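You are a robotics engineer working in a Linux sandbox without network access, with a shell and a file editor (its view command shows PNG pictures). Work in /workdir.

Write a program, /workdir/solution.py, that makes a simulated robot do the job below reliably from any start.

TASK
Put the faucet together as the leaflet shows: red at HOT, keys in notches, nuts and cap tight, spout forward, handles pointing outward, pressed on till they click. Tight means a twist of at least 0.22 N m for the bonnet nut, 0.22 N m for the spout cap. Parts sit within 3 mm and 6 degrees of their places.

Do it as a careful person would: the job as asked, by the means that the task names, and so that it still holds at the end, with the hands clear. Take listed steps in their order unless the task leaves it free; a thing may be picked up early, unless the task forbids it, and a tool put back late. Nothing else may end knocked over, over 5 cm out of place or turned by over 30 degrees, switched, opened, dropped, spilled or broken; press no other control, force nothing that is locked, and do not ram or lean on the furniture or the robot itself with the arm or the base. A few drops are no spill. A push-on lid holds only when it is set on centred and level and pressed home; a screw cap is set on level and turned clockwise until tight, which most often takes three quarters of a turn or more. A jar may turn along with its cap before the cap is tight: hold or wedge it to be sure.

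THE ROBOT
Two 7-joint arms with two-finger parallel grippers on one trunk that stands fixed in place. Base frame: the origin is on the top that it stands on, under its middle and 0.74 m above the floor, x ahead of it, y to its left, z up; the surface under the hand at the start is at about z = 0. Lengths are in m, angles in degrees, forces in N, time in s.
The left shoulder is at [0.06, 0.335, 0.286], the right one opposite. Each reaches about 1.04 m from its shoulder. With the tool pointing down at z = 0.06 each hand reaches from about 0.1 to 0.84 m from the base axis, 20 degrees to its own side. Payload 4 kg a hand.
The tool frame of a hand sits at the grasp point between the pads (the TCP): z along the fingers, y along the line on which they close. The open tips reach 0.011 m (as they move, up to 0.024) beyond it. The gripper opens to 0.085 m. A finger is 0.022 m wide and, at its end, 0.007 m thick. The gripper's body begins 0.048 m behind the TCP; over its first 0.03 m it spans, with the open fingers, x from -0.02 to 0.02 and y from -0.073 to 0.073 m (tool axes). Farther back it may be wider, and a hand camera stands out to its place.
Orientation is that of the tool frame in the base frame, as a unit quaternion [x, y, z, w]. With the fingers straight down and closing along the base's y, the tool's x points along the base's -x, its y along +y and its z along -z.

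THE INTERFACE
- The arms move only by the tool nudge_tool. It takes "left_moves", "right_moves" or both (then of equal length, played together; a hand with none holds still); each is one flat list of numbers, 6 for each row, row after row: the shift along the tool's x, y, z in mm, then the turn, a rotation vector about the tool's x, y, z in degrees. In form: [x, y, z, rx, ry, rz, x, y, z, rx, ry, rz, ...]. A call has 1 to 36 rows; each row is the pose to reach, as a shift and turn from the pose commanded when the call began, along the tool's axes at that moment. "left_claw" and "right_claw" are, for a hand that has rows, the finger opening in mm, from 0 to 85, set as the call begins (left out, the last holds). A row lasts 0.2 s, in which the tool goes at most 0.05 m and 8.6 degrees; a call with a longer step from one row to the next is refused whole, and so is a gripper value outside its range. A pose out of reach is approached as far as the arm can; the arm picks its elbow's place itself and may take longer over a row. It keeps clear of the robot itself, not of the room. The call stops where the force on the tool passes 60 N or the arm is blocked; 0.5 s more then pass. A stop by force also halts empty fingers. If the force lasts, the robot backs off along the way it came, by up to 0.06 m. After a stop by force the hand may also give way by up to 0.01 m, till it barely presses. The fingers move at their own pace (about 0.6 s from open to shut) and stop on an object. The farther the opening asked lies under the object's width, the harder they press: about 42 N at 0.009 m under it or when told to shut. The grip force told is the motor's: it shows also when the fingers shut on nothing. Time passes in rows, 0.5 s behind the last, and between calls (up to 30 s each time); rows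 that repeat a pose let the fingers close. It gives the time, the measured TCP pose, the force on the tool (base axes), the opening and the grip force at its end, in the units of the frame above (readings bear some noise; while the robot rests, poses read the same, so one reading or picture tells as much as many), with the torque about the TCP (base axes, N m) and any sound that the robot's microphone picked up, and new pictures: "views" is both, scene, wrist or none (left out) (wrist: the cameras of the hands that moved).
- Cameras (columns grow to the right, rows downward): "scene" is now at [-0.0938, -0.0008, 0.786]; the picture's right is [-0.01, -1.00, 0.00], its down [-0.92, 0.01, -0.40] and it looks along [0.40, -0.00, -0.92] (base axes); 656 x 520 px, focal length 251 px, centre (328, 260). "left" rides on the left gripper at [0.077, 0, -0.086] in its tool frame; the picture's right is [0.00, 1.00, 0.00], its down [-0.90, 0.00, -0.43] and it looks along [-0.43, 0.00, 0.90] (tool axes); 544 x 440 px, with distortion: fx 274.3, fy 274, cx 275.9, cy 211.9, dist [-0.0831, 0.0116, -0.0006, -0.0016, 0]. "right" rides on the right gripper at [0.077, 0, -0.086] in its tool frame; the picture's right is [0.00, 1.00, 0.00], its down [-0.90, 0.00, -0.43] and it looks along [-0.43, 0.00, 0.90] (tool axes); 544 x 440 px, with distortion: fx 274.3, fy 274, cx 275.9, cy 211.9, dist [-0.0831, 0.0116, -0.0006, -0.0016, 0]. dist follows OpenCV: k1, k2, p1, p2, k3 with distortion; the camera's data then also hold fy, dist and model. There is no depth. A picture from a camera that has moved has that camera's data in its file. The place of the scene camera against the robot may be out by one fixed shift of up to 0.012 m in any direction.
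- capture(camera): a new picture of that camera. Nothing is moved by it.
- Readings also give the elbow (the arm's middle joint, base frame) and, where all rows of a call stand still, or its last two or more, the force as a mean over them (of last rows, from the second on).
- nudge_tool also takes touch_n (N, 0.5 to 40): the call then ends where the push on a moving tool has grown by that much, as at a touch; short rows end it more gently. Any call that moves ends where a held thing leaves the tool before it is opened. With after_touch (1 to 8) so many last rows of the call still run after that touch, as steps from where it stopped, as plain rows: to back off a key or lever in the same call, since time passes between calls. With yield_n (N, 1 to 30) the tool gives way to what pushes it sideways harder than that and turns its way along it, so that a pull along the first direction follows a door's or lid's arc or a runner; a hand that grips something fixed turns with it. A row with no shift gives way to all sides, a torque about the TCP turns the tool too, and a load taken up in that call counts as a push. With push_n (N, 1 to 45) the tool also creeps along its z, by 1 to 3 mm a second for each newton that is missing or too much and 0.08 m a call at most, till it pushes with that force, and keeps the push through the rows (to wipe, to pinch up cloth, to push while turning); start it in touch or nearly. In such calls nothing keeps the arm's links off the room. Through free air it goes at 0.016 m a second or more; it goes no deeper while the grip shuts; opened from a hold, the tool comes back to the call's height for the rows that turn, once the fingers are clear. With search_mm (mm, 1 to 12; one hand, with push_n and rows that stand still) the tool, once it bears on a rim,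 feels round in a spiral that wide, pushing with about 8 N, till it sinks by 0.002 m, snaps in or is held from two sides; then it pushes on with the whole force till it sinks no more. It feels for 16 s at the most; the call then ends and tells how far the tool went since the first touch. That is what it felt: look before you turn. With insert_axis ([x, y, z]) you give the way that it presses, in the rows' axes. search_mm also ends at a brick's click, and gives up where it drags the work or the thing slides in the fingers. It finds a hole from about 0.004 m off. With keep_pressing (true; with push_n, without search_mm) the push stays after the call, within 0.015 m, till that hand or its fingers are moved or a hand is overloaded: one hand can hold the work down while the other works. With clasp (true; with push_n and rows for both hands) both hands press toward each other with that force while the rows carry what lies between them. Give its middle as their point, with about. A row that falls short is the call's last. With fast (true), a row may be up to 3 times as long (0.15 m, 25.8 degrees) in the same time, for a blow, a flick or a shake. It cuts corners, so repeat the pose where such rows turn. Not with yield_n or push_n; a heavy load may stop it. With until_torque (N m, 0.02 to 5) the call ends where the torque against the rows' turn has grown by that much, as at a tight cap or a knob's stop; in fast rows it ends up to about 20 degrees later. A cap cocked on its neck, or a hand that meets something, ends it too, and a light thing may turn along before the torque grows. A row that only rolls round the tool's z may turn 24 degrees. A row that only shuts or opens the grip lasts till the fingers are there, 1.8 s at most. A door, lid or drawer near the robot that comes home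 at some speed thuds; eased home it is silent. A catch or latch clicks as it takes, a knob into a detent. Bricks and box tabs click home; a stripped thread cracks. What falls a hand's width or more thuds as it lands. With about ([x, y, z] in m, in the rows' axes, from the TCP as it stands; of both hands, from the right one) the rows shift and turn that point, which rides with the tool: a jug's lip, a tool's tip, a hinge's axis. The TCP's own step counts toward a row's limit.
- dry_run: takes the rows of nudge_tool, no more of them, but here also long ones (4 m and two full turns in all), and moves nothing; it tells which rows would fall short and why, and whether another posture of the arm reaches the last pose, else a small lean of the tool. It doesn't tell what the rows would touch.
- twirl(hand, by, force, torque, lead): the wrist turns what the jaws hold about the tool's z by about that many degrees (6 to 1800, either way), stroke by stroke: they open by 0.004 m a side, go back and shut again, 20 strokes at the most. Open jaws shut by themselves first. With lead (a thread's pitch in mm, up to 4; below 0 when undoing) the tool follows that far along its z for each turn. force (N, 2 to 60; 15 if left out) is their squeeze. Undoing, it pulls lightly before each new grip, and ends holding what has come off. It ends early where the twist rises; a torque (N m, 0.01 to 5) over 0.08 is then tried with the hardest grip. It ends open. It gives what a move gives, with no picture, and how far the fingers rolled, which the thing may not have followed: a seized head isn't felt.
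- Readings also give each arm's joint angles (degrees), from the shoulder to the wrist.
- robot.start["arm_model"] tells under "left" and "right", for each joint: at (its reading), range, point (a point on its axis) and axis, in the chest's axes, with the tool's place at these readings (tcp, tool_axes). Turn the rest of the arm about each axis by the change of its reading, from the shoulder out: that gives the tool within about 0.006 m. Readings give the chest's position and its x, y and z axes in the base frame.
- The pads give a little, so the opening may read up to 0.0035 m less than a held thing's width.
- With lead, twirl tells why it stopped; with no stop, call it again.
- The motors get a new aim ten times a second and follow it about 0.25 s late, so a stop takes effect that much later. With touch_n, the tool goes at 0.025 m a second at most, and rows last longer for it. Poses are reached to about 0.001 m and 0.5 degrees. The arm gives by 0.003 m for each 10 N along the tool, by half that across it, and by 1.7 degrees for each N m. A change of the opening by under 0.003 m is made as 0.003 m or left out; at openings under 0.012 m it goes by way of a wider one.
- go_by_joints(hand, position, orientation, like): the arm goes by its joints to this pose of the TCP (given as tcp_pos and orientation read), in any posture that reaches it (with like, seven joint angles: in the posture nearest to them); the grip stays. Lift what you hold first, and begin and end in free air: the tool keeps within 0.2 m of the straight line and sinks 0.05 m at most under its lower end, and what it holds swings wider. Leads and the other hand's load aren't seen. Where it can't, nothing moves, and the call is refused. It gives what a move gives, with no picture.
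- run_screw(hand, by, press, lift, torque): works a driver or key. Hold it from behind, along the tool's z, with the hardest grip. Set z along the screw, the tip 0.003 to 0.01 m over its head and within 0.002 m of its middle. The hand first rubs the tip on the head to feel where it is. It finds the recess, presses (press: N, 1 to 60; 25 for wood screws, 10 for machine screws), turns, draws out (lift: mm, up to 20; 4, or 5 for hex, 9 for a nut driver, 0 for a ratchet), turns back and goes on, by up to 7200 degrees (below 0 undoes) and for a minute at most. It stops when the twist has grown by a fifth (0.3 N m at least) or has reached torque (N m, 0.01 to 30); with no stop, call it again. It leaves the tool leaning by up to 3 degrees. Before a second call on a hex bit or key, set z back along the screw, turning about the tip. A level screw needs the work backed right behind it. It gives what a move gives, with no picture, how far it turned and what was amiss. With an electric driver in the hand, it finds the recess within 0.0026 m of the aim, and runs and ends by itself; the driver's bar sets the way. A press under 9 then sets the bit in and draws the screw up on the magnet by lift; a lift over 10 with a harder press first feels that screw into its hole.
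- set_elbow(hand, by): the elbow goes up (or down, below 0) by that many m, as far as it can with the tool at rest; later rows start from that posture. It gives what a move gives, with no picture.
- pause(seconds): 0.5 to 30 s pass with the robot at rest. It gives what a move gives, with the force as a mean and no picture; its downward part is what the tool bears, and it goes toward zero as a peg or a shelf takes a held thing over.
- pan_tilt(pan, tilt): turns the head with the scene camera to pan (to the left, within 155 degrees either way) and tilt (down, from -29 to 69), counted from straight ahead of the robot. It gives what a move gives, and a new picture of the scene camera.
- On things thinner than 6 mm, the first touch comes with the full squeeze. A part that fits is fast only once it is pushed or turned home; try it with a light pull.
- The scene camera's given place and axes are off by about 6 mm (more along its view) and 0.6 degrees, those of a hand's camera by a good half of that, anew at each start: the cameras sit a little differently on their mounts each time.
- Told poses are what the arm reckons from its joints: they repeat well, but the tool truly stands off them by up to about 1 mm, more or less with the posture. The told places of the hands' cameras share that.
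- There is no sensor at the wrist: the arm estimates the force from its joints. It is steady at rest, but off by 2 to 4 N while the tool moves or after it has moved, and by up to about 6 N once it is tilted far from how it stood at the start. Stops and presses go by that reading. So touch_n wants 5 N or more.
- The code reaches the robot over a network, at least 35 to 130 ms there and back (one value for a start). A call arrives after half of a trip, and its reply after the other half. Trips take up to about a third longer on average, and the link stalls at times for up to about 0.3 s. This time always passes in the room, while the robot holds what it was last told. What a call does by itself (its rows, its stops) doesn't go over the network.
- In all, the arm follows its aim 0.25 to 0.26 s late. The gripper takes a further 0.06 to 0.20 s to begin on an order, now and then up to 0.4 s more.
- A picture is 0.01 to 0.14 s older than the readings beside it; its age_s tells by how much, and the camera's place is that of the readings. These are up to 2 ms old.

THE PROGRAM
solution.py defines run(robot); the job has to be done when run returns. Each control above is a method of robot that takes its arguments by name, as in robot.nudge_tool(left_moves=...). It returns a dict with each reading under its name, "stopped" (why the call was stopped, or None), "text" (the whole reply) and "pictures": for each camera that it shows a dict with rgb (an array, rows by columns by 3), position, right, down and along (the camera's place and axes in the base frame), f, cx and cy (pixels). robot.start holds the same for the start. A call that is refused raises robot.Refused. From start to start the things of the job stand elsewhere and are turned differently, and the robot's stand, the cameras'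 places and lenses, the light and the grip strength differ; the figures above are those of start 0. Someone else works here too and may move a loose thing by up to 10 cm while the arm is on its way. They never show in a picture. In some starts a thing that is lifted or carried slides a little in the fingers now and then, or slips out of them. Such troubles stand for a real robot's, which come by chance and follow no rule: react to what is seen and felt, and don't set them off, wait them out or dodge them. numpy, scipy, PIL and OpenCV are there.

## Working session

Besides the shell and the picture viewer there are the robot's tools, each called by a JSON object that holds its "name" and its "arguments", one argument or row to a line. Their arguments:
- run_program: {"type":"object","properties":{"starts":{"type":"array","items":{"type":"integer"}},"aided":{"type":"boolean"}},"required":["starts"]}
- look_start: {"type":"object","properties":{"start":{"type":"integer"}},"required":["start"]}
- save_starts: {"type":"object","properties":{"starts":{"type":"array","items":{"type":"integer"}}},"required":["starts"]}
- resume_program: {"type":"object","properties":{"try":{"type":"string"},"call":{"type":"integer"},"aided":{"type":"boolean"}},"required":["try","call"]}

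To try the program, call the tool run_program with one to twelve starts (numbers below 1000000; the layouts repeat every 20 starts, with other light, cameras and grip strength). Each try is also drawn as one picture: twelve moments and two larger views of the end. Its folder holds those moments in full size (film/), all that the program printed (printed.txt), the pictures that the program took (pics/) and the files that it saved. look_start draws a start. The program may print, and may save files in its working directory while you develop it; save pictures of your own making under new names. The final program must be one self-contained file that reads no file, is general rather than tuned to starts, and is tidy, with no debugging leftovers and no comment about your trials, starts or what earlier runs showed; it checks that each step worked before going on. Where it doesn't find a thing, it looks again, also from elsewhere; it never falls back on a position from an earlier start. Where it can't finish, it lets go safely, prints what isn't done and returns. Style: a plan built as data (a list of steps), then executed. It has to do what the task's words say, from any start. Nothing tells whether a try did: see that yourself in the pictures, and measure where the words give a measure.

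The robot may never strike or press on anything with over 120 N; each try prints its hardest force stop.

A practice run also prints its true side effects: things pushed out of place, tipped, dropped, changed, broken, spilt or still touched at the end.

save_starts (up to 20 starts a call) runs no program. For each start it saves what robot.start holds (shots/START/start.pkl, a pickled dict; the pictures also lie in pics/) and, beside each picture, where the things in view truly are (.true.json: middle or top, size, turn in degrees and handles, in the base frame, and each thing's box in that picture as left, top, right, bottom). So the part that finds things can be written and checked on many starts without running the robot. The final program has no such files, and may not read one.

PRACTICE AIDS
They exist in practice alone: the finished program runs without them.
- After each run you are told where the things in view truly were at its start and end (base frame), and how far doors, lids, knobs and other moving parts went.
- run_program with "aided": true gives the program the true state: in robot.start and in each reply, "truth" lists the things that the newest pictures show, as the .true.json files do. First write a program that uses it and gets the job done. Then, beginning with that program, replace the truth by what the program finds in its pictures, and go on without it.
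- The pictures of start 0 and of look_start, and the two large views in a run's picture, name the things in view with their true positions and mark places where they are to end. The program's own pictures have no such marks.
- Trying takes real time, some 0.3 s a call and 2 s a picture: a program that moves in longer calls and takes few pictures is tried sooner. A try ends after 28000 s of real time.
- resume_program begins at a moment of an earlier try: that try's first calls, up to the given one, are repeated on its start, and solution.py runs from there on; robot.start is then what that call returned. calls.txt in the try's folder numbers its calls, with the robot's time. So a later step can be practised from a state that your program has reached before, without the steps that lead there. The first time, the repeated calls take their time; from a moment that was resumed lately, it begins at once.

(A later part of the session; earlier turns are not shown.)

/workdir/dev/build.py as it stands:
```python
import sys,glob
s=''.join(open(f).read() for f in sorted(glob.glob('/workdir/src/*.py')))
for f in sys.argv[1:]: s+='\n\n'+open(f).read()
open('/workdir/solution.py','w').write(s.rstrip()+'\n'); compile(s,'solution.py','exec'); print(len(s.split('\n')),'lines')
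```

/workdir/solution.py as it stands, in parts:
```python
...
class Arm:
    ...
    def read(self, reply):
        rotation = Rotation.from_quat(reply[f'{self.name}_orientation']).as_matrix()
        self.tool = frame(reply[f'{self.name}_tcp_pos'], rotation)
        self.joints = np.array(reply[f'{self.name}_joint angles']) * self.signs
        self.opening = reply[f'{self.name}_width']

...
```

```bash
cd /workdir; awk '/BLUE CART/{on=1} /BONNET NUT TIGHT AT HOT/{on=0} on' runs/024_start513/trace.txt | grep -v "socket" | cut -c1-140 | head -70; echo; awk '/BEARING RING/{on=1} /SPOUT OVER/{on=0} on' runs/024_start505/trace.txt | grep -v "socket" | cut -c1-140 | head -30
```

```text
 152.4 #49 BLUE CARTRIDGE INTO COLD, KEY IN THE NOTCH [wall 392 cpu 63 rss 361]
 160.6 #54   inspect blue cartridge v17 v18 0.70 at [320.2 252.4   0. ] tilt 0  
 160.6 #54   move right final cost 3.5 lean 0>0 open 34
 174.3 #60   confirm v19 0.84 
 179.4 #63   closed 10.1/10.0
 185.4 #67   grip v20 0.62 z 116.8 moved [ 1.2 -0.5  0.1  0.1  0.2  3.8] 
 189.9 #69     nudge_tool stopped in row 11 (right hand): touch   [-0.5, 0.6, 2.8]
 189.9 #69   lowered 4.2
 191.6 #71   grip v21 0.62 z 117.3 moved [ 0.3 -0.  -0.  -0.   0.2 -0.2] 
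 196.4 #73     nudge_tool stopped in row 12 (right hand): touch   [1.7, 0.1, 2.1]
 196.4 #73   lowered 4.1
 198.2 #75   grip v22 0.63 z 117.2 moved [ 0.6  0.2 -0.1 -0.   0.5  0.1] 
 202.8 #77     nudge_tool stopped in row 11 (right hand): touch   [0.8, 1.5, 0.8]
 202.8 #77   lowered 4.2
 204.6 #79   grip v23 0.61 z 117.4 moved [ 0.  -0.1  0.   0.1 -0.2 -0.2] 
 209.4 #81     nudge_tool stopped in row 12 (right hand): touch   [-0.1, -0.6, 0.0]
 209.4 #81   lowered 4.3
 211.1 #83   grip v24 0.61 z 116.9 moved [-0.6  0.3 -0.  -0.1 -0.2  0.1] 
 215.9 #85     nudge_tool stopped in row 11 (right hand): touch   [0.6, 0.1, 1.1]
 215.9 #85   lowered 4.5
 217.7 #87   grip v25 0.53 z 117.8 moved [-0.5 -0.1  0.   0.  -0.5 -3.6] 
 222.1 #89     nudge_tool stopped in row 10 (right hand): touch   [2.5, 0.8, -0.4]
 222.1 #89   lowered 11.0
 223.7 #91   grip v26 0.53 z 117.0 moved [-0.1 -0.  -0.  -0.   0.   0. ] 
 228.6 #93     nudge_tool stopped in row 10 (right hand): touch   [-0.2, 1.5, 1.9]
 228.6 #93   lowered 11.2
 230.1 #94 SETBACK the blue cartridge does not go on
 235.9 #98   grip v27 0.65 z 23.7 moved [ 0.8 -0.3  5.8  0.1  3.5  2.6] 
 260.6 #110   found; missing [] v30 cpu 76
 270.1 #115   inspect blue cartridge v31 v32 0.76 at [170.7 -29.6   0.4] tilt 0  
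 270.1 #115   move left final cost 3.2 lean 0>0 open 34
 289.8 #121   confirm v33 0.83 
 294.9 #124   closed 10.1/10.0
 300.3 #128   grip v34 0.60 z 116.8 moved [ 0.1  0.   0.1 -0.1 -0.1  0.1] 
 305.0 #130     nudge_tool stopped in row 11 (left hand): touchc   [0.9, 0.6, 0.0]
 305.0 #130   lowered 0.9
 315.2 #137   inspect blue cartridge v35 v36 0.64 at [273.7  62.1  71.2] tilt 0 NOKEY 

 547.0 #166 BEARING RING OVER THE POST [wall 1145 cpu 115 rss 405]
 558.9 #171   inspect bearing ring v45 v46 0.86 at [ 199.1 -129.3    0.6] tilt 0  
 558.9 #171   move left final cost 4.4 lean 0>0 open 68
 565.5 #174   confirm v47 0.82 
 574.0 #179 SETBACK the fingers missed the bearing ring
 599.0 #191   found; missing [] v52 cpu 124
 608.5 #195   inspect bearing ring v53 v54 0.84 at [167.5 -79.2   0.7] tilt 0  
 608.5 #195   move left final cost 4.4 lean 0>0 open 68
 616.8 #198   confirm v55 0.87 
 622.4 #201   closed 43.7/44.0
 631.5 #205   grip v56 0.66 z 172.3 moved [ 0.   0.3  0.2 -0.   0.   0. ] 
 638.3 #207   lowered -1.4
 646.7 #214   inspect bearing ring v57 v58 0.80 at [ 401.4 -209.8   71.6] tilt 0  
```

```bash
cd /workdir; awk 'length>120{print FILENAME": "FNR}' src/*.py; python3 dev/build.py dev/trace.py
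```

```text
2314 lines
```

{"name": "run_program", "arguments": {
  "starts": [601,602,603,606,608,609,610,612,616]
}}

```text
start 601: the program ran to its end; ended at 1101 s after 373 calls; force stops 0; side effects: none; picture: runs/026_start601/film.png
truly, at the start (base frame, m): red cartridge middle [0.095, 0.091, 0.031], turned 138.0 degrees; blue cartridge middle [0.365, 0.044, 0.04], turned -34.0 degrees; diverter valve middle [0.29, -0.069, 0.02], turned 49.0 degrees; bearing ring middle [0.139, -0.067, 0.004], turned -114.0 degrees; spout middle [0.314, 0.365, 0.016], turned 180.0 degrees; bonnet nut middle [0.421, 0.05, 0.021], turned -148.0 degrees; hot handle middle [0.416, 0.19, 0.026], turned 0.0 degrees; bonnet nut middle [0.373, 0.115, 0.021], turned 90.0 degrees; cold handle middle [0.248, 0.227, 0.026], turned -176.0 degrees; spout cap middle [0.297, 0.115, 0.026], turned 90.0 degrees; faucet body middle [0.4, -0.21, 0.071], turned -90.0 degrees; faucet parts board middle [0.335, 0.15, 0.031], turned -90.0 degrees; leaflet middle [0.599, 0.157, 0.133], turned -91.0 degrees
truly, at the end (base frame, m): spout middle [0.312, -0.208, 0.13], turned -92.0 degrees; bonnet nut middle [0.4, -0.108, 0.1], turned 145.0 degrees; hot handle middle [0.4, -0.081, 0.13], turned -90.0 degrees; bonnet nut middle [0.4, -0.311, 0.1], turned -24.0 degrees; cold handle middle [0.4, -0.338, 0.13], turned 90.0 degrees; spout cap middle [0.4, -0.21, 0.147], turned -18.0 degrees
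The faucet is put together.

start 602: the program ran to its end; ended at 1036 s after 333 calls; force stops 0; side effects: none; picture: runs/026_start602/film.png
truly, at the start (base frame, m): red cartridge middle [0.435, 0.463, 0.031], turned -40.0 degrees; blue cartridge middle [0.129, 0.153, 0.031], turned -141.0 degrees; diverter valve middle [0.252, 0.15, 0.029], turned -122.0 degrees; bearing ring middle [0.2, -0.036, 0.004], turned 73.0 degrees; spout middle [0.347, 0.378, 0.059], turned -90.0 degrees; bonnet nut middle [0.434, 0.242, 0.021], turned -70.0 degrees; hot handle middle [0.408, 0.304, 0.026], turned 0.0 degrees; bonnet nut middle [0.365, 0.229, 0.021], turned 90.0 degrees; cold handle middle [0.297, 0.299, 0.026], turned -14.0 degrees; spout cap middle [0.209, 0.202, 0.026], turned 68.0 degrees; faucet body middle [0.4, -0.11, 0.071], turned -90.0 degrees; faucet parts board middle [0.327, 0.263, 0.031], turned -90.0 degrees; leaflet middle [0.592, 0.216, 0.133], turned -90.0 degrees
truly, at the end (base frame, m): bearing ring middle [0.4, -0.11, 0.076], turned 74.0 degrees; spout middle [0.312, -0.108, 0.13], turned -91.0 degrees; bonnet nut middle [0.4, -0.212, 0.1], turned -47.0 degrees; hot handle middle [0.4, 0.018, 0.13], turned -90.0 degrees; bonnet nut middle [0.4, -0.009, 0.1], turned 36.0 degrees; cold handle middle [0.399, -0.238, 0.13], turned 89.0 degrees; spout cap middle [0.4, -0.11, 0.147], turned -8.0 degrees
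The faucet is put together.

start 603: the program ran to its end; ended at 1303 s after 430 calls; force stops 0; side effects: none; picture: runs/026_start603/film.png
truly, at the start (base frame, m): red cartridge middle [0.223, 0.103, 0.04], turned 105.0 degrees; blue cartridge middle [0.426, 0.021, 0.019], turned 176.0 degrees; diverter valve middle [0.294, 0.136, 0.029], turned -65.0 degrees; bearing ring middle [0.131, 0.105, 0.004], turned -32.0 degrees; spout middle [0.34, 0.396, 0.036], turned 30.0 degrees; bonnet nut middle [0.436, 0.178, 0.021], turned 56.0 degrees; hot handle middle [0.431, 0.252, 0.026], turned -23.0 degrees; bonnet nut middle [0.348, 0.145, 0.021], turned -73.0 degrees; cold handle middle [0.28, 0.24, 0.026], turned 0.0 degrees; spout cap middle [0.226, 0.161, 0.026], turned 102.0 degrees; leaflet middle [0.594, 0.18, 0.133], turned -90.0 degrees; faucet body middle [0.4, -0.16, 0.071], turned -90.0 degrees; faucet parts board middle [0.335, 0.2, 0.031], turned -90.0 degrees
truly, at the end (base frame, m): spout middle [0.312, -0.158, 0.13], turned -92.0 degrees; bonnet nut middle [0.4, -0.261, 0.1], turned -36.0 degrees; hot handle middle [0.4, -0.031, 0.13], turned -89.0 degrees; bonnet nut middle [0.4, -0.058, 0.1], turned -91.0 degrees; cold handle middle [0.4, -0.288, 0.13], turned 90.0 degrees; spout cap middle [0.4, -0.16, 0.147], turned 69.0 degrees
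blue cartridge into COLD, key in the notch: the blue cartridge did not come along
blue cartridge into COLD, key in the notch: the left arm was stopped: stopped (left hand): the held thing left the tool; the commanded pose is now the measured one
bonnet nut tight at HOT: the bonnet nut did not come along
The faucet is put together.

start 606: the program ran to its end; ended at 1185 s after 384 calls; force stops 0; side effects: none; picture: runs/026_start606/film.png
truly, at the start (base frame, m): red cartridge middle [0.521, 0.329, 0.031], turned -127.0 degrees; blue cartridge middle [0.456, 0.029, 0.04], turned -179.0 degrees; diverter valve middle [0.344, 0.27, 0.029], turned 32.0 degrees; bearing ring middle [0.145, 0.096, 0.004], turned 16.0 degrees; spout middle [0.496, 0.211, 0.059], turned -137.0 degrees; bonnet nut middle [0.361, 0.031, 0.021], turned 38.0 degrees; hot handle middle [0.483, 0.116, 0.026], turned -47.0 degrees; bonnet nut middle [0.398, 0.096, 0.021], turned 43.0 degrees; cold handle middle [0.389, 0.216, 0.026], turned -47.0 degrees; spout cap middle [0.278, 0.098, 0.026], turned -31.0 degrees; leaflet middle [0.582, -0.045, 0.133], turned -135.0 degrees; faucet parts board middle [0.398, 0.148, 0.031], turned -137.0 degrees; faucet body middle [0.205, -0.149, 0.071], turned -135.0 degrees
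truly, at the end (base frame, m): bearing ring middle [0.205, -0.148, 0.076], turned 24.0 degrees; spout middle [0.143, -0.085, 0.13], turned -136.0 degrees; bonnet nut middle [0.276, -0.077, 0.1], turned -32.0 degrees; hot handle middle [0.296, -0.058, 0.13], turned -135.0 degrees; bonnet nut middle [0.133, -0.22, 0.1], turned 39.0 degrees; cold handle middle [0.113, -0.239, 0.13], turned 45.0 degrees; spout cap middle [0.205, -0.148, 0.147], turned -14.0 degrees
bonnet nut tight at COLD: the bonnet nut did not come along
spout over the post: the right arm was stopped: stopped (right hand): the held thing left the tool; the commanded pose is now the measured one
The faucet is put together.

start 608: the program ran to its end; ended at 1246 s after 420 calls; force stops 0; side effects: none; picture: runs/026_start608/film.png
truly, at the start (base frame, m): red cartridge middle [0.137, 0.167, 0.031], turned 146.0 degrees; blue cartridge middle [0.222, 0.074, 0.031], turned 19.0 degrees; diverter valve middle [0.435, 0.448, 0.02], turned 15.0 degrees; bearing ring middle [0.184, 0.296, 0.011], turned -104.0 degrees; spout middle [0.356, 0.365, 0.059], turned -90.0 degrees; bonnet nut middle [0.435, 0.209, 0.021], turned 45.0 degrees; hot handle middle [0.44, 0.287, 0.026], turned 0.0 degrees; bonnet nut middle [0.356, 0.166, 0.021], turned 34.0 degrees; cold handle middle [0.28, 0.29, 0.026], turned 0.0 degrees; spout cap middle [0.235, 0.153, 0.026], turned 99.0 degrees; faucet parts board middle [0.335, 0.25, 0.031], turned -90.0 degrees; faucet body middle [0.4, -0.11, 0.071], turned -90.0 degrees; leaflet middle [0.598, 0.208, 0.133], turned -90.0 degrees
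truly, at the end (base frame, m): bearing ring middle [0.4, -0.111, 0.076], turned -102.0 degrees; spout middle [0.312, -0.109, 0.13], turned -91.0 degrees; bonnet nut middle [0.4, -0.211, 0.1], turned 33.0 degrees; hot handle middle [0.399, 0.019, 0.13], turned -90.0 degrees; bonnet nut middle [0.4, -0.008, 0.1], turned -1.0 degrees; cold handle middle [0.399, -0.238, 0.13], turned 88.0 degrees; spout cap middle [0.4, -0.11, 0.147], turned 96.0 degrees
bonnet nut tight at HOT: the right arm was stopped: stopped (right hand): the held thing left the tool; the commanded pose is now the measured one
The faucet is put together.

start 609: the program ran to its end; ended at 1119 s after 373 calls; force stops 0; side effects: none; picture: runs/026_start609/film.png
truly, at the start (base frame, m): red cartridge middle [0.333, -0.035, 0.012], turned 2.0 degrees; blue cartridge middle [0.362, 0.048, 0.04], turned -140.0 degrees; diverter valve middle [0.125, -0.06, 0.02], turned -86.0 degrees; bearing ring middle [0.25, 0.126, 0.013], turned 146.0 degrees; spout middle [0.337, 0.269, 0.059], turned -88.0 degrees; bonnet nut middle [0.418, 0.119, 0.021], turned -121.0 degrees; hot handle middle [0.399, 0.196, 0.026], turned 2.0 degrees; bonnet nut middle [0.339, 0.143, 0.021], turned 98.0 degrees; cold handle middle [0.263, 0.192, 0.026], turned 2.0 degrees; spout cap middle [0.268, 0.054, 0.026], turned 62.0 degrees; faucet body middle [0.4, -0.21, 0.071], turned -90.0 degrees; leaflet middle [0.587, 0.062, 0.133], turned -88.0 degrees; faucet parts board middle [0.319, 0.154, 0.031], turned -88.0 degrees
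truly, at the end (base frame, m): red cartridge middle [0.4, -0.111, 0.103], turned -90.0 degrees; bearing ring middle [0.401, -0.21, 0.076], turned 79.0 degrees; spout middle [0.312, -0.209, 0.13], turned -91.0 degrees; bonnet nut middle [0.4, -0.108, 0.1], turned -129.0 degrees; hot handle middle [0.4, -0.082, 0.13], turned -90.0 degrees; bonnet nut middle [0.4, -0.311, 0.1], turned -17.0 degrees; cold handle middle [0.401, -0.338, 0.13], turned 90.0 degrees; spout cap middle [0.4, -0.21, 0.147], turned 42.0 degrees
The faucet is put together.

start 610: the program ran to its end; ended at 1230 s after 398 calls; force stops 0; side effects: none; picture: runs/026_start610/film.png
truly, at the start (base frame, m): red cartridge middle [0.117, 0.018, 0.031], turned -100.0 degrees; blue cartridge middle [0.43, 0.357, 0.031], turned 171.0 degrees; diverter valve middle [0.176, -0.115, 0.02], turned 98.0 degrees; bearing ring middle [0.378, -0.014, 0.009], turned -3.0 degrees; spout middle [0.356, 0.265, 0.059], turned -90.0 degrees; bonnet nut middle [0.454, 0.068, 0.021], turned -55.0 degrees; hot handle middle [0.416, 0.19, 0.026], turned 0.0 degrees; bonnet nut middle [0.385, 0.116, 0.021], turned 4.0 degrees; cold handle middle [0.291, 0.15, 0.026], turned -13.0 degrees; spout cap middle [0.208, 0.124, 0.026], turned 93.0 degrees; leaflet middle [0.594, 0.13, 0.133], turned -90.0 degrees; faucet body middle [0.4, -0.21, 0.071], turned -90.0 degrees; faucet parts board middle [0.335, 0.15, 0.031], turned -90.0 degrees
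truly, at the end (base frame, m): red cartridge middle [0.4, -0.11, 0.103], turned -90.0 degrees; bearing ring middle [0.4, -0.209, 0.076], turned -2.0 degrees; spout middle [0.312, -0.209, 0.13], turned -91.0 degrees; bonnet nut middle [0.4, -0.108, 0.1], turned -67.0 degrees; hot handle middle [0.4, -0.081, 0.13], turned -90.0 degrees; bonnet nut middle [0.4, -0.311, 0.1], turned -98.0 degrees; cold handle middle [0.399, -0.339, 0.13], turned 88.0 degrees; spout cap middle [0.4, -0.21, 0.147], turned 78.0 degrees
bonnet nut tight at HOT: the bonnet nut did not come along
The faucet is put together.

start 612: the program ran to its end; ended at 944 s after 324 calls; force stops 0; side effects: none; picture: runs/026_start612/film.png
truly, at the start (base frame, m): red cartridge middle [0.301, 0.072, 0.04], turned 120.0 degrees; blue cartridge middle [0.462, 0.021, 0.04], turned -52.0 degrees; bearing ring middle [0.256, -0.127, 0.004], turned 132.0 degrees; spout middle [0.356, 0.265, 0.059], turned -90.0 degrees; bonnet nut middle [0.448, 0.083, 0.021], turned 41.0 degrees; hot handle middle [0.416, 0.19, 0.026], turned 0.0 degrees; bonnet nut middle [0.326, 0.171, 0.021], turned 65.0 degrees; cold handle middle [0.197, 0.224, 0.026], turned -63.0 degrees; spout cap middle [0.233, 0.105, 0.026], turned -105.0 degrees; leaflet middle [0.594, 0.13, 0.133], turned -90.0 degrees; faucet body middle [0.4, -0.21, 0.071], turned -90.0 degrees; faucet parts board middle [0.335, 0.15, 0.031], turned -90.0 degrees
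truly, at the end (base frame, m): spout middle [0.312, -0.208, 0.13], turned -92.0 degrees; bonnet nut middle [0.4, -0.109, 0.1], turned -25.0 degrees; hot handle middle [0.4, -0.082, 0.13], turned -90.0 degrees; bonnet nut middle [0.4, -0.312, 0.1], turned 26.0 degrees; cold handle middle [0.4, -0.339, 0.13], turned 90.0 degrees; spout cap middle [0.4, -0.21, 0.147], turned -148.0 degrees
The faucet is put together.

start 616: the program ran to its end; ended at 928 s after 322 calls; force stops 0; side effects: none; picture: runs/026_start616/film.png
truly, at the start (base frame, m): red cartridge middle [0.227, 0.474, 0.031], turned 19.0 degrees; blue cartridge middle [0.517, 0.253, 0.04], turned -6.0 degrees; diverter valve middle [0.583, 0.392, 0.029], turned 75.0 degrees; bearing ring middle [0.65, 0.561, 0.004], turned 18.0 degrees; spout middle [0.651, 0.43, 0.059], turned -135.0 degrees; bonnet nut middle [0.611, 0.259, 0.021], turned 45.0 degrees; hot handle middle [0.641, 0.335, 0.026], turned -45.0 degrees; bonnet nut middle [0.448, 0.268, 0.021], turned 49.0 degrees; cold handle middle [0.519, 0.479, 0.026], turned -35.0 degrees; spout cap middle [0.484, 0.339, 0.026], turned 134.0 degrees; faucet body middle [0.346, 0.064, 0.071], turned -135.0 degrees; faucet parts board middle [0.555, 0.364, 0.031], turned -135.0 degrees; leaflet middle [0.728, 0.164, 0.133], turned -134.0 degrees
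truly, at the end (base frame, m): bearing ring middle [0.347, 0.064, 0.076], turned 28.0 degrees; spout middle [0.284, 0.127, 0.13], turned -136.0 degrees; bonnet nut middle [0.274, -0.008, 0.1], turned -1.0 degrees; hot handle middle [0.436, 0.155, 0.13], turned -135.0 degrees; bonnet nut middle [0.418, 0.136, 0.1], turned 26.0 degrees; cold handle middle [0.255, -0.027, 0.13], turned 45.0 degrees; spout cap middle [0.346, 0.064, 0.147], turned 131.0 degrees
The faucet is put together.
```

```bash
cd /workdir && python3 dev/build.py && wc -l solution.py && python3 -c "import ast;ast.parse(open('solution.py').read())" && grep -n -i -E "open\(|pickle|imwrite|trace|debug|truth|start[0-9]|TODO" solution.py | head -30; awk 'length>120' solution.py | wc -l
```

```text
2237 lines
2236 solution.py
1492:        def is_open(pose):
0
```

```bash
cd /workdir && cat src/k_job.py && cat src/a_head.py
```

```text
# ---------------------------------------------------------------- the job

ATTEMPTS = 10


class Job:
    """Carries out steps. Each action first looks at how things are, so it can be repeated after a setback."""

    def __init__(self, robot):
        parts = [spout(), handle('red'), handle('blue'), cartridge('red'), cartridge('blue'), cap(), nut(), nut(),
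                 ring(), diverter()]
        self.bench = Bench(robot, parts)
        self.rig, self.hands, self.surveyed, self.done = self.bench.rig, Hands(self.bench), False, {}

    def place(self, step):
        return self.bench.body.pose @ shift(0, step.socket.middle[1], step.height * MM) @ turn(Z, step.yaw or 0)

    def part(self, step):
        """Of the parts with the step's name, the one nearest to its place."""
        named = [part for part in self.bench.parts if part.name == step.part and part.pose is not None]
        named = [part for part in named if self.done.get(part, step.socket) is step.socket]
        if not named:
            raise Setback(f'the {step.part} is not in sight')
        return min(named, key=lambda part: apart(part.pose, self.place(step))[0])

    def misturn(self, part, step):
        return 0 if step.yaw is None else wrapped(yaw_of(self.place(step)) - yaw_of(part.pose))

    def is_in_place(self, part, step):
        offset = (part.pose - self.place(step))[:3, 3]
        return (length(offset[:2]) < 4 * MM and offset[2] < SEATED and tilt_of(part.pose) < 6
                and abs(self.misturn(part, step)) < step.leeway)

    def fit(self, step):
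        """Takes the part to its place."""
        for _ in range(7):
            part = self.part(step)
            key_seen = self.bench.inspect(part)
            part.fitted = self.is_in_place(part, step)
            if part.fitted:
                return
            move = Planner(self.bench, part).next_move(shift(z=step.drop * MM) @ self.place(step), key_seen)
            if move is None:
                self.make_room(part)
                continue
            self.hands.pick_up(part, move)
            if move.final:
                height = self.hands.insert(move, step.socket)
                part.pose, part.fitted = shift(z=height - step.drop * MM) @ move.target, True
            else:
                self.hands.set_down(move.arm, move.target, move.place)
        raise Setback(f'the {step.part} does not stay in its place')

    def make_room(self, part):
        """Takes away the loose part that is nearest to one that no hand can get at."""
        def distance(other):
            return other.distance(carry_back(other.pose, part.centre[None]))[0]

        others = [other for other in self.bench.placed(part) if other.grasps and not other.fitted]
        if others and distance(other := min(others, key=distance)) < 0.1:
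            self.bench.inspect(other)
            planner = Planner(self.bench, other)
            spots = planner.free_spots(self.bench.body.centre * (1, 1, 0))
            move = planner.move_aside([spot for spot in spots if length(spot - part.centre) > other.reach + 0.1])
            if move:
                self.hands.pick_up(other, move)
                self.hands.set_down(move.arm, move.target, move.place)
                return
        raise Setback(f'no hand can get at the {part.name}')

    def screw(self, step):
        self.hands.screw(self.part(step))

    def press(self, step):
        self.hands.press(self.part(step))

    def aim(self, step):
        """Swivels the part until it points the right way."""
        part = self.part(step)
        for _ in range(3):
            self.bench.inspect(part)
            if abs(self.misturn(part, step)) < step.leeway:
                return
            self.hands.swivel(part, self.misturn(part, step))
        raise Setback(f'the {step.part} does not point the right way')

    def survey(self, _):
        self.bench.survey()
        self.surveyed = True

    def clear(self, _=None):
        """Frees both hands and raises them."""
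        for arm in sorted(self.rig.arms, key=lambda arm: (arm.load is None, -arm.tool[2, 3])):
            if arm.load:
                self.hands.unload(arm)
            self.rig.park(arm)

    def recover(self, step):
        """Starts afresh: with free hands and a new look at where the loose parts are.
        A part that was lost right over its socket is first looked for in it."""
        if not self.surveyed:
            self.bench.views = [self.rig.snap()]
            return
        near = min(self.rig.arms, key=lambda arm: arm.tool[2, 3]).tool[:3, 3]
        self.clear()
        for part in self.bench.missing():
            if part.lost_at is not None:
                near = carry(part.lost_at, part.middle)
                if part.name == step.part and length((part.lost_at - self.place(step))[:2, 3]) < 8 * MM:
                    part.pose, part.fitted = self.place(step), True
        self.bench.search_again(near)

    def carry_out(self, step):
        self.rig.sounds = ''
        for attempt in range(ATTEMPTS):
            try:
                if attempt:
                    self.recover(step)
                for action in step.actions:
                    action(self, step)
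            except (Setback, ValueError, self.rig.robot.Refused) as setback:
                print(f'{step.words}: {setback}')
            else:
                if step.part:
                    self.done[self.part(step)] = step.socket
                return True
        return False


@dataclass
class Step:
    """One step of the leaflet. The part's foot is to be at height (mm) on the socket, its x turned by yaw from the
    body's to within leeway; it is let go drop (mm) higher."""
    words: str
    actions: tuple
    part: str = None
    socket: Thing = None
    height: float = 0
    yaw: float = None
    leeway: float = 4
    drop: float = 0


PLAN = [
    Step('find the faucet and its parts', (Job.survey,)),
    Step('red cartridge into HOT, key in the notch', (Job.fit,), 'red cartridge', HOT_SEAT, 72, -90, 12),
    Step('blue cartridge into COLD, key in the notch', (Job.fit,), 'blue cartridge', COLD_SEAT, 72, 90, 12),
    Step('bonnet nut tight at HOT', (Job.fit, Job.screw), 'bonnet nut', HOT_SEAT, 92),
    Step('bonnet nut tight at COLD', (Job.fit, Job.screw), 'bonnet nut', COLD_SEAT, 92),
    Step('diverter into the post', (Job.fit,), 'diverter', POST, 114),
    Step('bearing ring over the post', (Job.fit,), 'bearing ring', POST, 72, drop=16),
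    Step('spout over the post', (Job.fit,), 'spout', POST, 80, yaw=183, leeway=20),
    Step('spout cap tight', (Job.fit, Job.screw), 'spout cap', POST, 134),
    Step('spout forward', (Job.aim,), 'spout', POST, 80, yaw=180, leeway=3),
    Step('red handle clicked on at HOT, outward', (Job.fit, Job.press), 'red handle', HOT_STEM, 114.7, yaw=90),
    Step('blue handle clicked on at COLD, outward', (Job.fit, Job.press), 'blue handle', COLD_STEM, 114.7, yaw=-90),
    Step('hands clear', (Job.clear,)),
]


def run(robot):
    job = Job(robot)
    for index, step in enumerate(PLAN):
        if not job.carry_out(step):
            job.carry_out(PLAN[-1])
            print('Not done:', '; '.join(left.words for left in PLAN[index:-1] or [step]))
            return
    print('The faucet is put together.')
"""Puts the faucet together as its leaflet shows.

Every thing has a small geometric model. The models are matched to camera pictures to find the things,
and serve as obstacles when grasps and arm paths are planned. PLAN, at the end, lists the steps.

Poses are 4x4 matrices in the base frame, lengths are in metres and angles in degrees; only the
models are written in millimetres.
"""
import itertools
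from copy import copy
from dataclasses import dataclass
from functools import cached_property, lru_cache

import cv2
import numpy as np
from scipy.interpolate import PchipInterpolator
from scipy.linalg import block_diag
from scipy.spatial.transform import Rotation

MM = 0.001
X, Y, Z = np.eye(3)
UPRIGHT = np.eye(4)
DOWN = np.diag([-1.0, 1.0, -1.0, 1.0])


class Setback(Exception):
    """Something did not work out, but may at another attempt."""


# ---------------------------------------------------------------- poses

def frame(position=(0, 0, 0), rotation=np.eye(3)):
    pose = np.eye(4)
    pose[:3, :3], pose[:3, 3] = rotation, position
    return pose


def shift(x=0.0, y=0.0, z=0.0):
    return frame((x, y, z))


def turn(axis, degrees):
    return frame(rotation=cv2.Rodrigues(np.radians(degrees) * np.asarray(axis, float))[0])


def carry(pose, points):
    return points @ pose[:3, :3].T + pose[:3, 3]


def carry_back(pose, points):
    return (points - pose[:3, 3]) @ pose[:3, :3]


def invert(pose):
    return np.linalg.inv(pose)


def displaced(pose, change, pivot=np.zeros(3)):
    """The pose after a shift and a turn (rotation vector, radians) in base axes, about a point of its own."""
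    rotation = cv2.Rodrigues(np.array(change[3:], float))[0] @ pose[:3, :3]
    return frame(carry(pose, pivot) + change[:3] - rotation @ pivot, rotation)


def difference(pose, origin, pivot=np.zeros(3)):
    """The change that displaces origin to pose."""
    turned = Rotation.from_matrix(pose[:3, :3] @ origin[:3, :3].T)
    return np.r_[carry(pose, pivot) - carry(origin, pivot), turned.as_rotvec()]


def apart(one, other):
    """Distance and angle between two poses."""
    change = difference(one, other)
    return length(change[:3]), np.degrees(length(change[3:]))


def is_near(one, other):
    """Whether two poses are both known and hardly differ."""
    return one is not None and other is not None and np.all(np.less(apart(one, other), (4 * MM, 10)))


def length(vectors):
    return np.sqrt(np.einsum('...i,...i', vectors, vectors))


def unit(vectors):
    return vectors / np.maximum(length(vectors), 1e-12)[..., None]


def tilt_of(pose):
    return np.degrees(np.arccos(np.clip(pose[2, 2], -1, 1)))


def yaw_of(pose):
    return np.degrees(np.arctan2(pose[1, 0] - pose[0, 1], pose[0, 0] + pose[1, 1]))


def wrapped(degrees):
    return (degrees + 180) % 360 - 180


def grid(*axes):
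    return np.stack(np.meshgrid(*axes, indexing='ij'), -1).reshape(-1, len(axes)).astype(float)


def thinned(rows, count):
    """At most count of the rows, spread over all of them."""
    return rows if len(rows) <= count else rows[np.linspace(0, len(rows) - 1, count).astype(int)]
```

{"name": "run_program", "arguments": {
  "starts": [700,704,705,707,711,713,714,715,717]
}}

```text
start 700: the program ran to its end; ended at 1238 s after 421 calls; force stops 0; side effects: none; picture: runs/027_start700/film.png
truly, at the start (base frame, m): red cartridge middle [0.168, -0.235, 0.031], turned -60.0 degrees; blue cartridge middle [0.193, 0.121, 0.04], turned -6.0 degrees; bearing ring middle [0.17, -0.031, 0.013], turned 165.0 degrees; spout middle [0.261, 0.301, 0.032], turned 79.0 degrees; bonnet nut middle [0.377, 0.074, 0.021], turned -170.0 degrees; hot handle middle [0.366, 0.14, 0.026], turned 0.0 degrees; bonnet nut middle [0.323, 0.065, 0.021], turned 90.0 degrees; cold handle middle [0.1, 0.167, 0.013], turned -92.0 degrees; spout cap middle [0.262, 0.047, 0.026], turned -21.0 degrees; leaflet middle [0.544, 0.08, 0.133], turned -90.0 degrees; faucet parts board middle [0.285, 0.1, 0.031], turned -90.0 degrees; faucet body middle [0.35, -0.26, 0.071], turned -90.0 degrees
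truly, at the end (base frame, m): bearing ring middle [0.351, -0.26, 0.076], turned 114.0 degrees; spout middle [0.262, -0.26, 0.13], turned -90.0 degrees; bonnet nut middle [0.35, -0.362, 0.1], turned 85.0 degrees; hot handle middle [0.35, -0.132, 0.13], turned -91.0 degrees; bonnet nut middle [0.35, -0.159, 0.1], turned 59.0 degrees; cold handle middle [0.351, -0.389, 0.13], turned 90.0 degrees; spout cap middle [0.35, -0.26, 0.147], turned -124.0 degrees
bearing ring over the post: the left arm was stopped: stopped (left hand): the held thing left the tool; the commanded pose is now the measured one
blue handle clicked on at COLD, outward: the blue handle did not come along
blue handle clicked on at COLD, outward: the blue handle has slipped out of the fingers
The faucet is put together.

start 704: the program ran to its end; ended at 1221 s after 405 calls; force stops 0; side effects: none; picture: runs/027_start704/film.png
truly, at the start (base frame, m): red cartridge middle [0.355, 0.063, 0.04], turned 82.0 degrees; blue cartridge middle [0.275, 0.337, 0.031], turned -54.0 degrees; diverter valve middle [0.385, 0.343, 0.02], turned -117.0 degrees; bearing ring middle [0.181, -0.004, 0.012], turned 83.0 degrees; spout middle [0.306, 0.265, 0.059], turned -90.0 degrees; bonnet nut middle [0.399, 0.115, 0.021], turned 90.0 degrees; hot handle middle [0.366, 0.19, 0.026], turned 0.0 degrees; bonnet nut middle [0.307, 0.129, 0.021], turned -138.0 degrees; cold handle middle [0.015, 0.14, 0.017], turned 64.0 degrees; spout cap middle [0.213, 0.084, 0.026], turned 19.0 degrees; leaflet middle [0.544, 0.13, 0.133], turned -90.0 degrees; faucet parts board middle [0.285, 0.15, 0.031], turned -90.0 degrees; faucet body middle [0.35, -0.21, 0.071], turned -90.0 degrees
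truly, at the end (base frame, m): spout middle [0.262, -0.209, 0.13], turned -91.0 degrees; bonnet nut middle [0.35, -0.109, 0.1], turned 70.0 degrees; hot handle middle [0.349, -0.081, 0.13], turned -90.0 degrees; bonnet nut middle [0.35, -0.312, 0.1], turned -157.0 degrees; cold handle middle [0.35, -0.338, 0.13], turned 90.0 degrees; spout cap middle [0.35, -0.21, 0.147], turned 22.0 degrees
blue cartridge into COLD, key in the notch: the right arm was stopped: stopped (right hand): the held thing left the tool; the commanded pose is now the measured one
The faucet is put together.

start 705: the program ran to its end; ended at 1012 s after 326 calls; force stops 0; side effects: none; picture: runs/027_start705/film.png
truly, at the start (base frame, m): red cartridge middle [0.058, -0.113, 0.031], turned 139.0 degrees; blue cartridge middle [0.25, 0.07, 0.04], turned 101.0 degrees; diverter valve middle [0.438, 0.013, 0.029], turned -44.0 degrees; bearing ring middle [0.198, -0.129, 0.004], turned -132.0 degrees; spout middle [0.356, 0.265, 0.059], turned -90.0 degrees; bonnet nut middle [0.443, 0.083, 0.021], turned -178.0 degrees; hot handle middle [0.416, 0.19, 0.026], turned 0.0 degrees; bonnet nut middle [0.384, 0.05, 0.021], turned 172.0 degrees; cold handle middle [0.218, 0.18, 0.026], turned -166.0 degrees; spout cap middle [0.297, 0.115, 0.026], turned 90.0 degrees; faucet body middle [0.4, -0.21, 0.071], turned -90.0 degrees; leaflet middle [0.594, 0.13, 0.133], turned -90.0 degrees; faucet parts board middle [0.335, 0.15, 0.031], turned -90.0 degrees
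truly, at the end (base frame, m): spout middle [0.312, -0.21, 0.13], turned -90.0 degrees; bonnet nut middle [0.401, -0.311, 0.1], turned 54.0 degrees; hot handle middle [0.401, -0.081, 0.13], turned -90.0 degrees; bonnet nut middle [0.4, -0.108, 0.1], turned 153.0 degrees; cold handle middle [0.401, -0.338, 0.13], turned 90.0 degrees; spout cap middle [0.4, -0.21, 0.147], turned 30.0 degrees
The faucet is put together.

start 707: the program ran to its end; ended at 1921 s after 487 calls; force stops 0; side effects: none; picture: runs/027_start707/film.png
truly, at the start (base frame, m): red cartridge middle [0.082, 0.155, 0.031], turned 150.0 degrees; blue cartridge middle [0.274, 0.025, 0.031], turned -159.0 degrees; diverter valve middle [0.295, -0.023, 0.02], turned -154.0 degrees; bearing ring middle [0.158, 0.057, 0.004], turned -92.0 degrees; spout middle [0.331, 0.447, 0.037], turned -130.0 degrees; bonnet nut middle [0.434, 0.239, 0.021], turned 33.0 degrees; hot handle middle [0.408, 0.306, 0.026], turned 9.0 degrees; bonnet nut middle [0.372, 0.188, 0.021], turned -9.0 degrees; cold handle middle [0.274, 0.292, 0.026], turned 0.0 degrees; spout cap middle [0.216, 0.213, 0.026], turned 65.0 degrees; faucet body middle [0.4, -0.11, 0.071], turned -90.0 degrees; faucet parts board middle [0.329, 0.252, 0.031], turned -90.0 degrees; leaflet middle [0.594, 0.23, 0.133], turned -90.0 degrees
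truly, at the end (base frame, m): bearing ring middle [0.4, -0.11, 0.076], turned -131.0 degrees; spout middle [0.312, -0.109, 0.13], turned -91.0 degrees; bonnet nut middle [0.4, -0.212, 0.1], turned -85.0 degrees; hot handle middle [0.4, 0.018, 0.13], turned -90.0 degrees; bonnet nut middle [0.4, -0.009, 0.1], turned -70.0 degrees; cold handle middle [0.4, -0.238, 0.13], turned 90.0 degrees; spout cap middle [0.4, -0.11, 0.147], turned 58.0 degrees
spout over the post: the left arm was stopped: stopped (left hand): the held thing left the tool; the commanded pose is now the measured one
spout over the post: the spout is not in sight
spout cap tight: the spout cap is not where it was
The faucet is put together.

start 711: the program ran to its end; ended at 1018 s after 333 calls; force stops 0; side effects: none; picture: runs/027_start711/film.png
truly, at the start (base frame, m): red cartridge middle [0.309, 0.242, 0.04], turned 155.0 degrees; blue cartridge middle [0.411, 0.416, 0.031], turned 12.0 degrees; diverter valve middle [0.475, 0.028, 0.02], turned -146.0 degrees; bearing ring middle [0.213, 0.084, 0.013], turned -101.0 degrees; spout middle [0.356, 0.315, 0.059], turned -90.0 degrees; bonnet nut middle [0.389, 0.084, 0.021], turned -95.0 degrees; hot handle middle [0.387, 0.247, 0.026], turned 0.0 degrees; bonnet nut middle [0.373, 0.165, 0.021], turned 90.0 degrees; cold handle middle [0.237, 0.259, 0.026], turned -180.0 degrees; spout cap middle [0.242, 0.166, 0.026], turned 57.0 degrees; faucet body middle [0.4, -0.16, 0.071], turned -90.0 degrees; leaflet middle [0.594, 0.18, 0.133], turned -90.0 degrees; faucet parts board middle [0.335, 0.2, 0.031], turned -90.0 degrees
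truly, at the end (base frame, m): red cartridge middle [0.399, -0.06, 0.103], turned -92.0 degrees; diverter valve middle [0.4, -0.16, 0.134], turned -139.0 degrees; spout middle [0.311, -0.158, 0.13], turned -91.0 degrees; bonnet nut middle [0.4, -0.058, 0.1], turned -106.0 degrees; hot handle middle [0.4, -0.031, 0.13], turned -90.0 degrees; bonnet nut middle [0.4, -0.261, 0.1], turned 85.0 degrees; cold handle middle [0.4, -0.289, 0.13], turned 90.0 degrees; spout cap middle [0.4, -0.16, 0.147], turned 4.0 degrees
The faucet is put together.

start 713: the program ran to its end; ended at 1345 s after 465 calls; force stops 0; side effects: none; picture: runs/027_start713/film.png
truly, at the start (base frame, m): red cartridge middle [0.64, 0.582, 0.031], turned 103.0 degrees; blue cartridge middle [0.322, 0.252, 0.031], turned 12.0 degrees; diverter valve middle [0.267, 0.545, 0.02], turned 118.0 degrees; bearing ring middle [0.461, 0.57, 0.009], turned -164.0 degrees; spout middle [0.652, 0.501, 0.059], turned -135.0 degrees; bonnet nut middle [0.544, 0.292, 0.021], turned 160.0 degrees; hot handle middle [0.641, 0.406, 0.026], turned -45.0 degrees; bonnet nut middle [0.557, 0.383, 0.021], turned 45.0 degrees; cold handle middle [0.545, 0.502, 0.026], turned -45.0 degrees; spout cap middle [0.504, 0.437, 0.026], turned 45.0 degrees; faucet parts board middle [0.555, 0.435, 0.031], turned -135.0 degrees; faucet body middle [0.347, 0.134, 0.071], turned -135.0 degrees; leaflet middle [0.737, 0.249, 0.133], turned -135.0 degrees
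truly, at the end (base frame, m): bearing ring middle [0.346, 0.134, 0.076], turned -152.0 degrees; spout middle [0.285, 0.197, 0.13], turned -136.0 degrees; bonnet nut middle [0.418, 0.206, 0.1], turned 99.0 degrees; hot handle middle [0.436, 0.225, 0.13], turned -135.0 degrees; bonnet nut middle [0.275, 0.062, 0.1], turned -124.0 degrees; cold handle middle [0.255, 0.043, 0.13], turned 45.0 degrees; spout cap middle [0.346, 0.134, 0.147], turned 58.0 degrees
diverter into the post: the left arm was stopped: stopped (left hand): the held thing left the tool; the commanded pose is now the measured one
diverter into the post: the left arm was stopped: stopped (left hand): the held thing left the tool; the commanded pose is now the measured one
spout cap tight: the spout cap did not come along
The faucet is put together.

start 714: the program ran to its end; ended at 928 s after 323 calls; force stops 0; side effects: none; picture: runs/027_start714/film.png
truly, at the start (base frame, m): red cartridge middle [0.213, -0.001, 0.04], turned -93.0 degrees; blue cartridge middle [0.28, 0.315, 0.031], turned -160.0 degrees; diverter valve middle [0.125, -0.112, 0.02], turned 58.0 degrees; bearing ring middle [0.131, 0.125, 0.011], turned -81.0 degrees; spout middle [0.307, 0.246, 0.059], turned -92.0 degrees; bonnet nut middle [0.395, 0.093, 0.021], turned 88.0 degrees; hot handle middle [0.364, 0.169, 0.026], turned -2.0 degrees; bonnet nut middle [0.319, 0.095, 0.021], turned 88.0 degrees; cold handle middle [0.105, 0.2, 0.013], turned -27.0 degrees; spout cap middle [0.24, 0.115, 0.026], turned 65.0 degrees; faucet body middle [0.35, -0.21, 0.071], turned -90.0 degrees; leaflet middle [0.544, 0.13, 0.133], turned -90.0 degrees; faucet parts board middle [0.282, 0.132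, 0.031], turned -92.0 degrees
truly, at the end (base frame, m): red cartridge middle [0.35, -0.11, 0.103], turned -90.0 degrees; blue cartridge middle [0.349, -0.309, 0.103], turned 90.0 degrees; diverter valve middle [0.35, -0.21, 0.134], turned 55.0 degrees; spout middle [0.262, -0.209, 0.13], turned -91.0 degrees; bonnet nut middle [0.35, -0.311, 0.1], turned 82.0 degrees; hot handle middle [0.35, -0.081, 0.13], turned -90.0 degrees; bonnet nut middle [0.35, -0.108, 0.1], turned 21.0 degrees; cold handle middle [0.349, -0.338, 0.13], turned 90.0 degrees; spout cap middle [0.35, -0.21, 0.147], turned -12.0 degrees
The faucet is put together.

start 715: the program ran to its end; ended at 1081 s after 348 calls; force stops 0; side effects: none; picture: runs/027_start715/film.png
truly, at the start (base frame, m): red cartridge middle [0.17, -0.198, 0.031], turned 153.0 degrees; blue cartridge middle [0.243, 0.03, 0.04], turned -72.0 degrees; diverter valve middle [0.414, 0.302, 0.02], turned -176.0 degrees; bearing ring middle [0.335, 0.34, 0.004], turned 103.0 degrees; spout middle [0.356, 0.215, 0.059], turned -90.0 degrees; bonnet nut middle [0.424, 0.04, 0.021], turned 96.0 degrees; hot handle middle [0.416, 0.14, 0.026], turned 0.0 degrees; bonnet nut middle [0.358, 0.056, 0.021], turned -54.0 degrees; cold handle middle [0.28, 0.14, 0.026], turned 0.0 degrees; spout cap middle [0.297, 0.065, 0.026], turned 90.0 degrees; faucet body middle [0.4, -0.26, 0.071], turned -90.0 degrees; leaflet middle [0.6, 0.063, 0.133], turned -90.0 degrees; faucet parts board middle [0.335, 0.1, 0.031], turned -90.0 degrees
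truly, at the end (base frame, m): red cartridge middle [0.4, -0.161, 0.103], turned -91.0 degrees; spout middle [0.312, -0.26, 0.13], turned -91.0 degrees; bonnet nut middle [0.4, -0.158, 0.1], turned 29.0 degrees; hot handle middle [0.4, -0.132, 0.13], turned -90.0 degrees; bonnet nut middle [0.4, -0.361, 0.1], turned -173.0 degrees; cold handle middle [0.4, -0.388, 0.13], turned 90.0 degrees; spout cap middle [0.4, -0.26, 0.147], turned -4.0 degrees
The faucet is put together.

start 717: the program ran to its end; ended at 1004 s after 338 calls; force stops 0; side effects: none; picture: runs/027_start717/film.png
truly, at the start (base frame, m): red cartridge middle [0.115, 0.098, 0.031], turned 134.0 degrees; blue cartridge middle [0.349, -0.069, 0.031], turned -49.0 degrees; diverter valve middle [0.195, -0.012, 0.029], turned -144.0 degrees; bearing ring middle [0.249, -0.123, 0.004], turned -38.0 degrees; spout middle [0.356, 0.215, 0.059], turned -90.0 degrees; bonnet nut middle [0.411, -0.02, 0.021], turned 58.0 degrees; hot handle middle [0.416, 0.14, 0.026], turned 0.0 degrees; bonnet nut middle [0.334, -0.001, 0.021], turned -61.0 degrees; cold handle middle [0.28, 0.14, 0.026], turned 0.0 degrees; spout cap middle [0.225, 0.08, 0.026], turned 20.0 degrees; leaflet middle [0.601, 0.128, 0.133], turned -90.0 degrees; faucet body middle [0.4, -0.26, 0.071], turned -90.0 degrees; faucet parts board middle [0.335, 0.1, 0.031], turned -90.0 degrees
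truly, at the end (base frame, m): red cartridge middle [0.4, -0.161, 0.103], turned -92.0 degrees; blue cartridge middle [0.4, -0.359, 0.103], turned 93.0 degrees; diverter valve middle [0.4, -0.259, 0.134], turned -109.0 degrees; bearing ring middle [0.401, -0.259, 0.076], turned -20.0 degrees; spout middle [0.312, -0.259, 0.13], turned -91.0 degrees; bonnet nut middle [0.4, -0.158, 0.1], turned 25.0 degrees; hot handle middle [0.4, -0.132, 0.13], turned -90.0 degrees; bonnet nut middle [0.401, -0.361, 0.1], turned -78.0 degrees; cold handle middle [0.4, -0.388, 0.13], turned 90.0 degrees; spout cap middle [0.4, -0.26, 0.147], turned -65.0 degrees
The faucet is put together.
```

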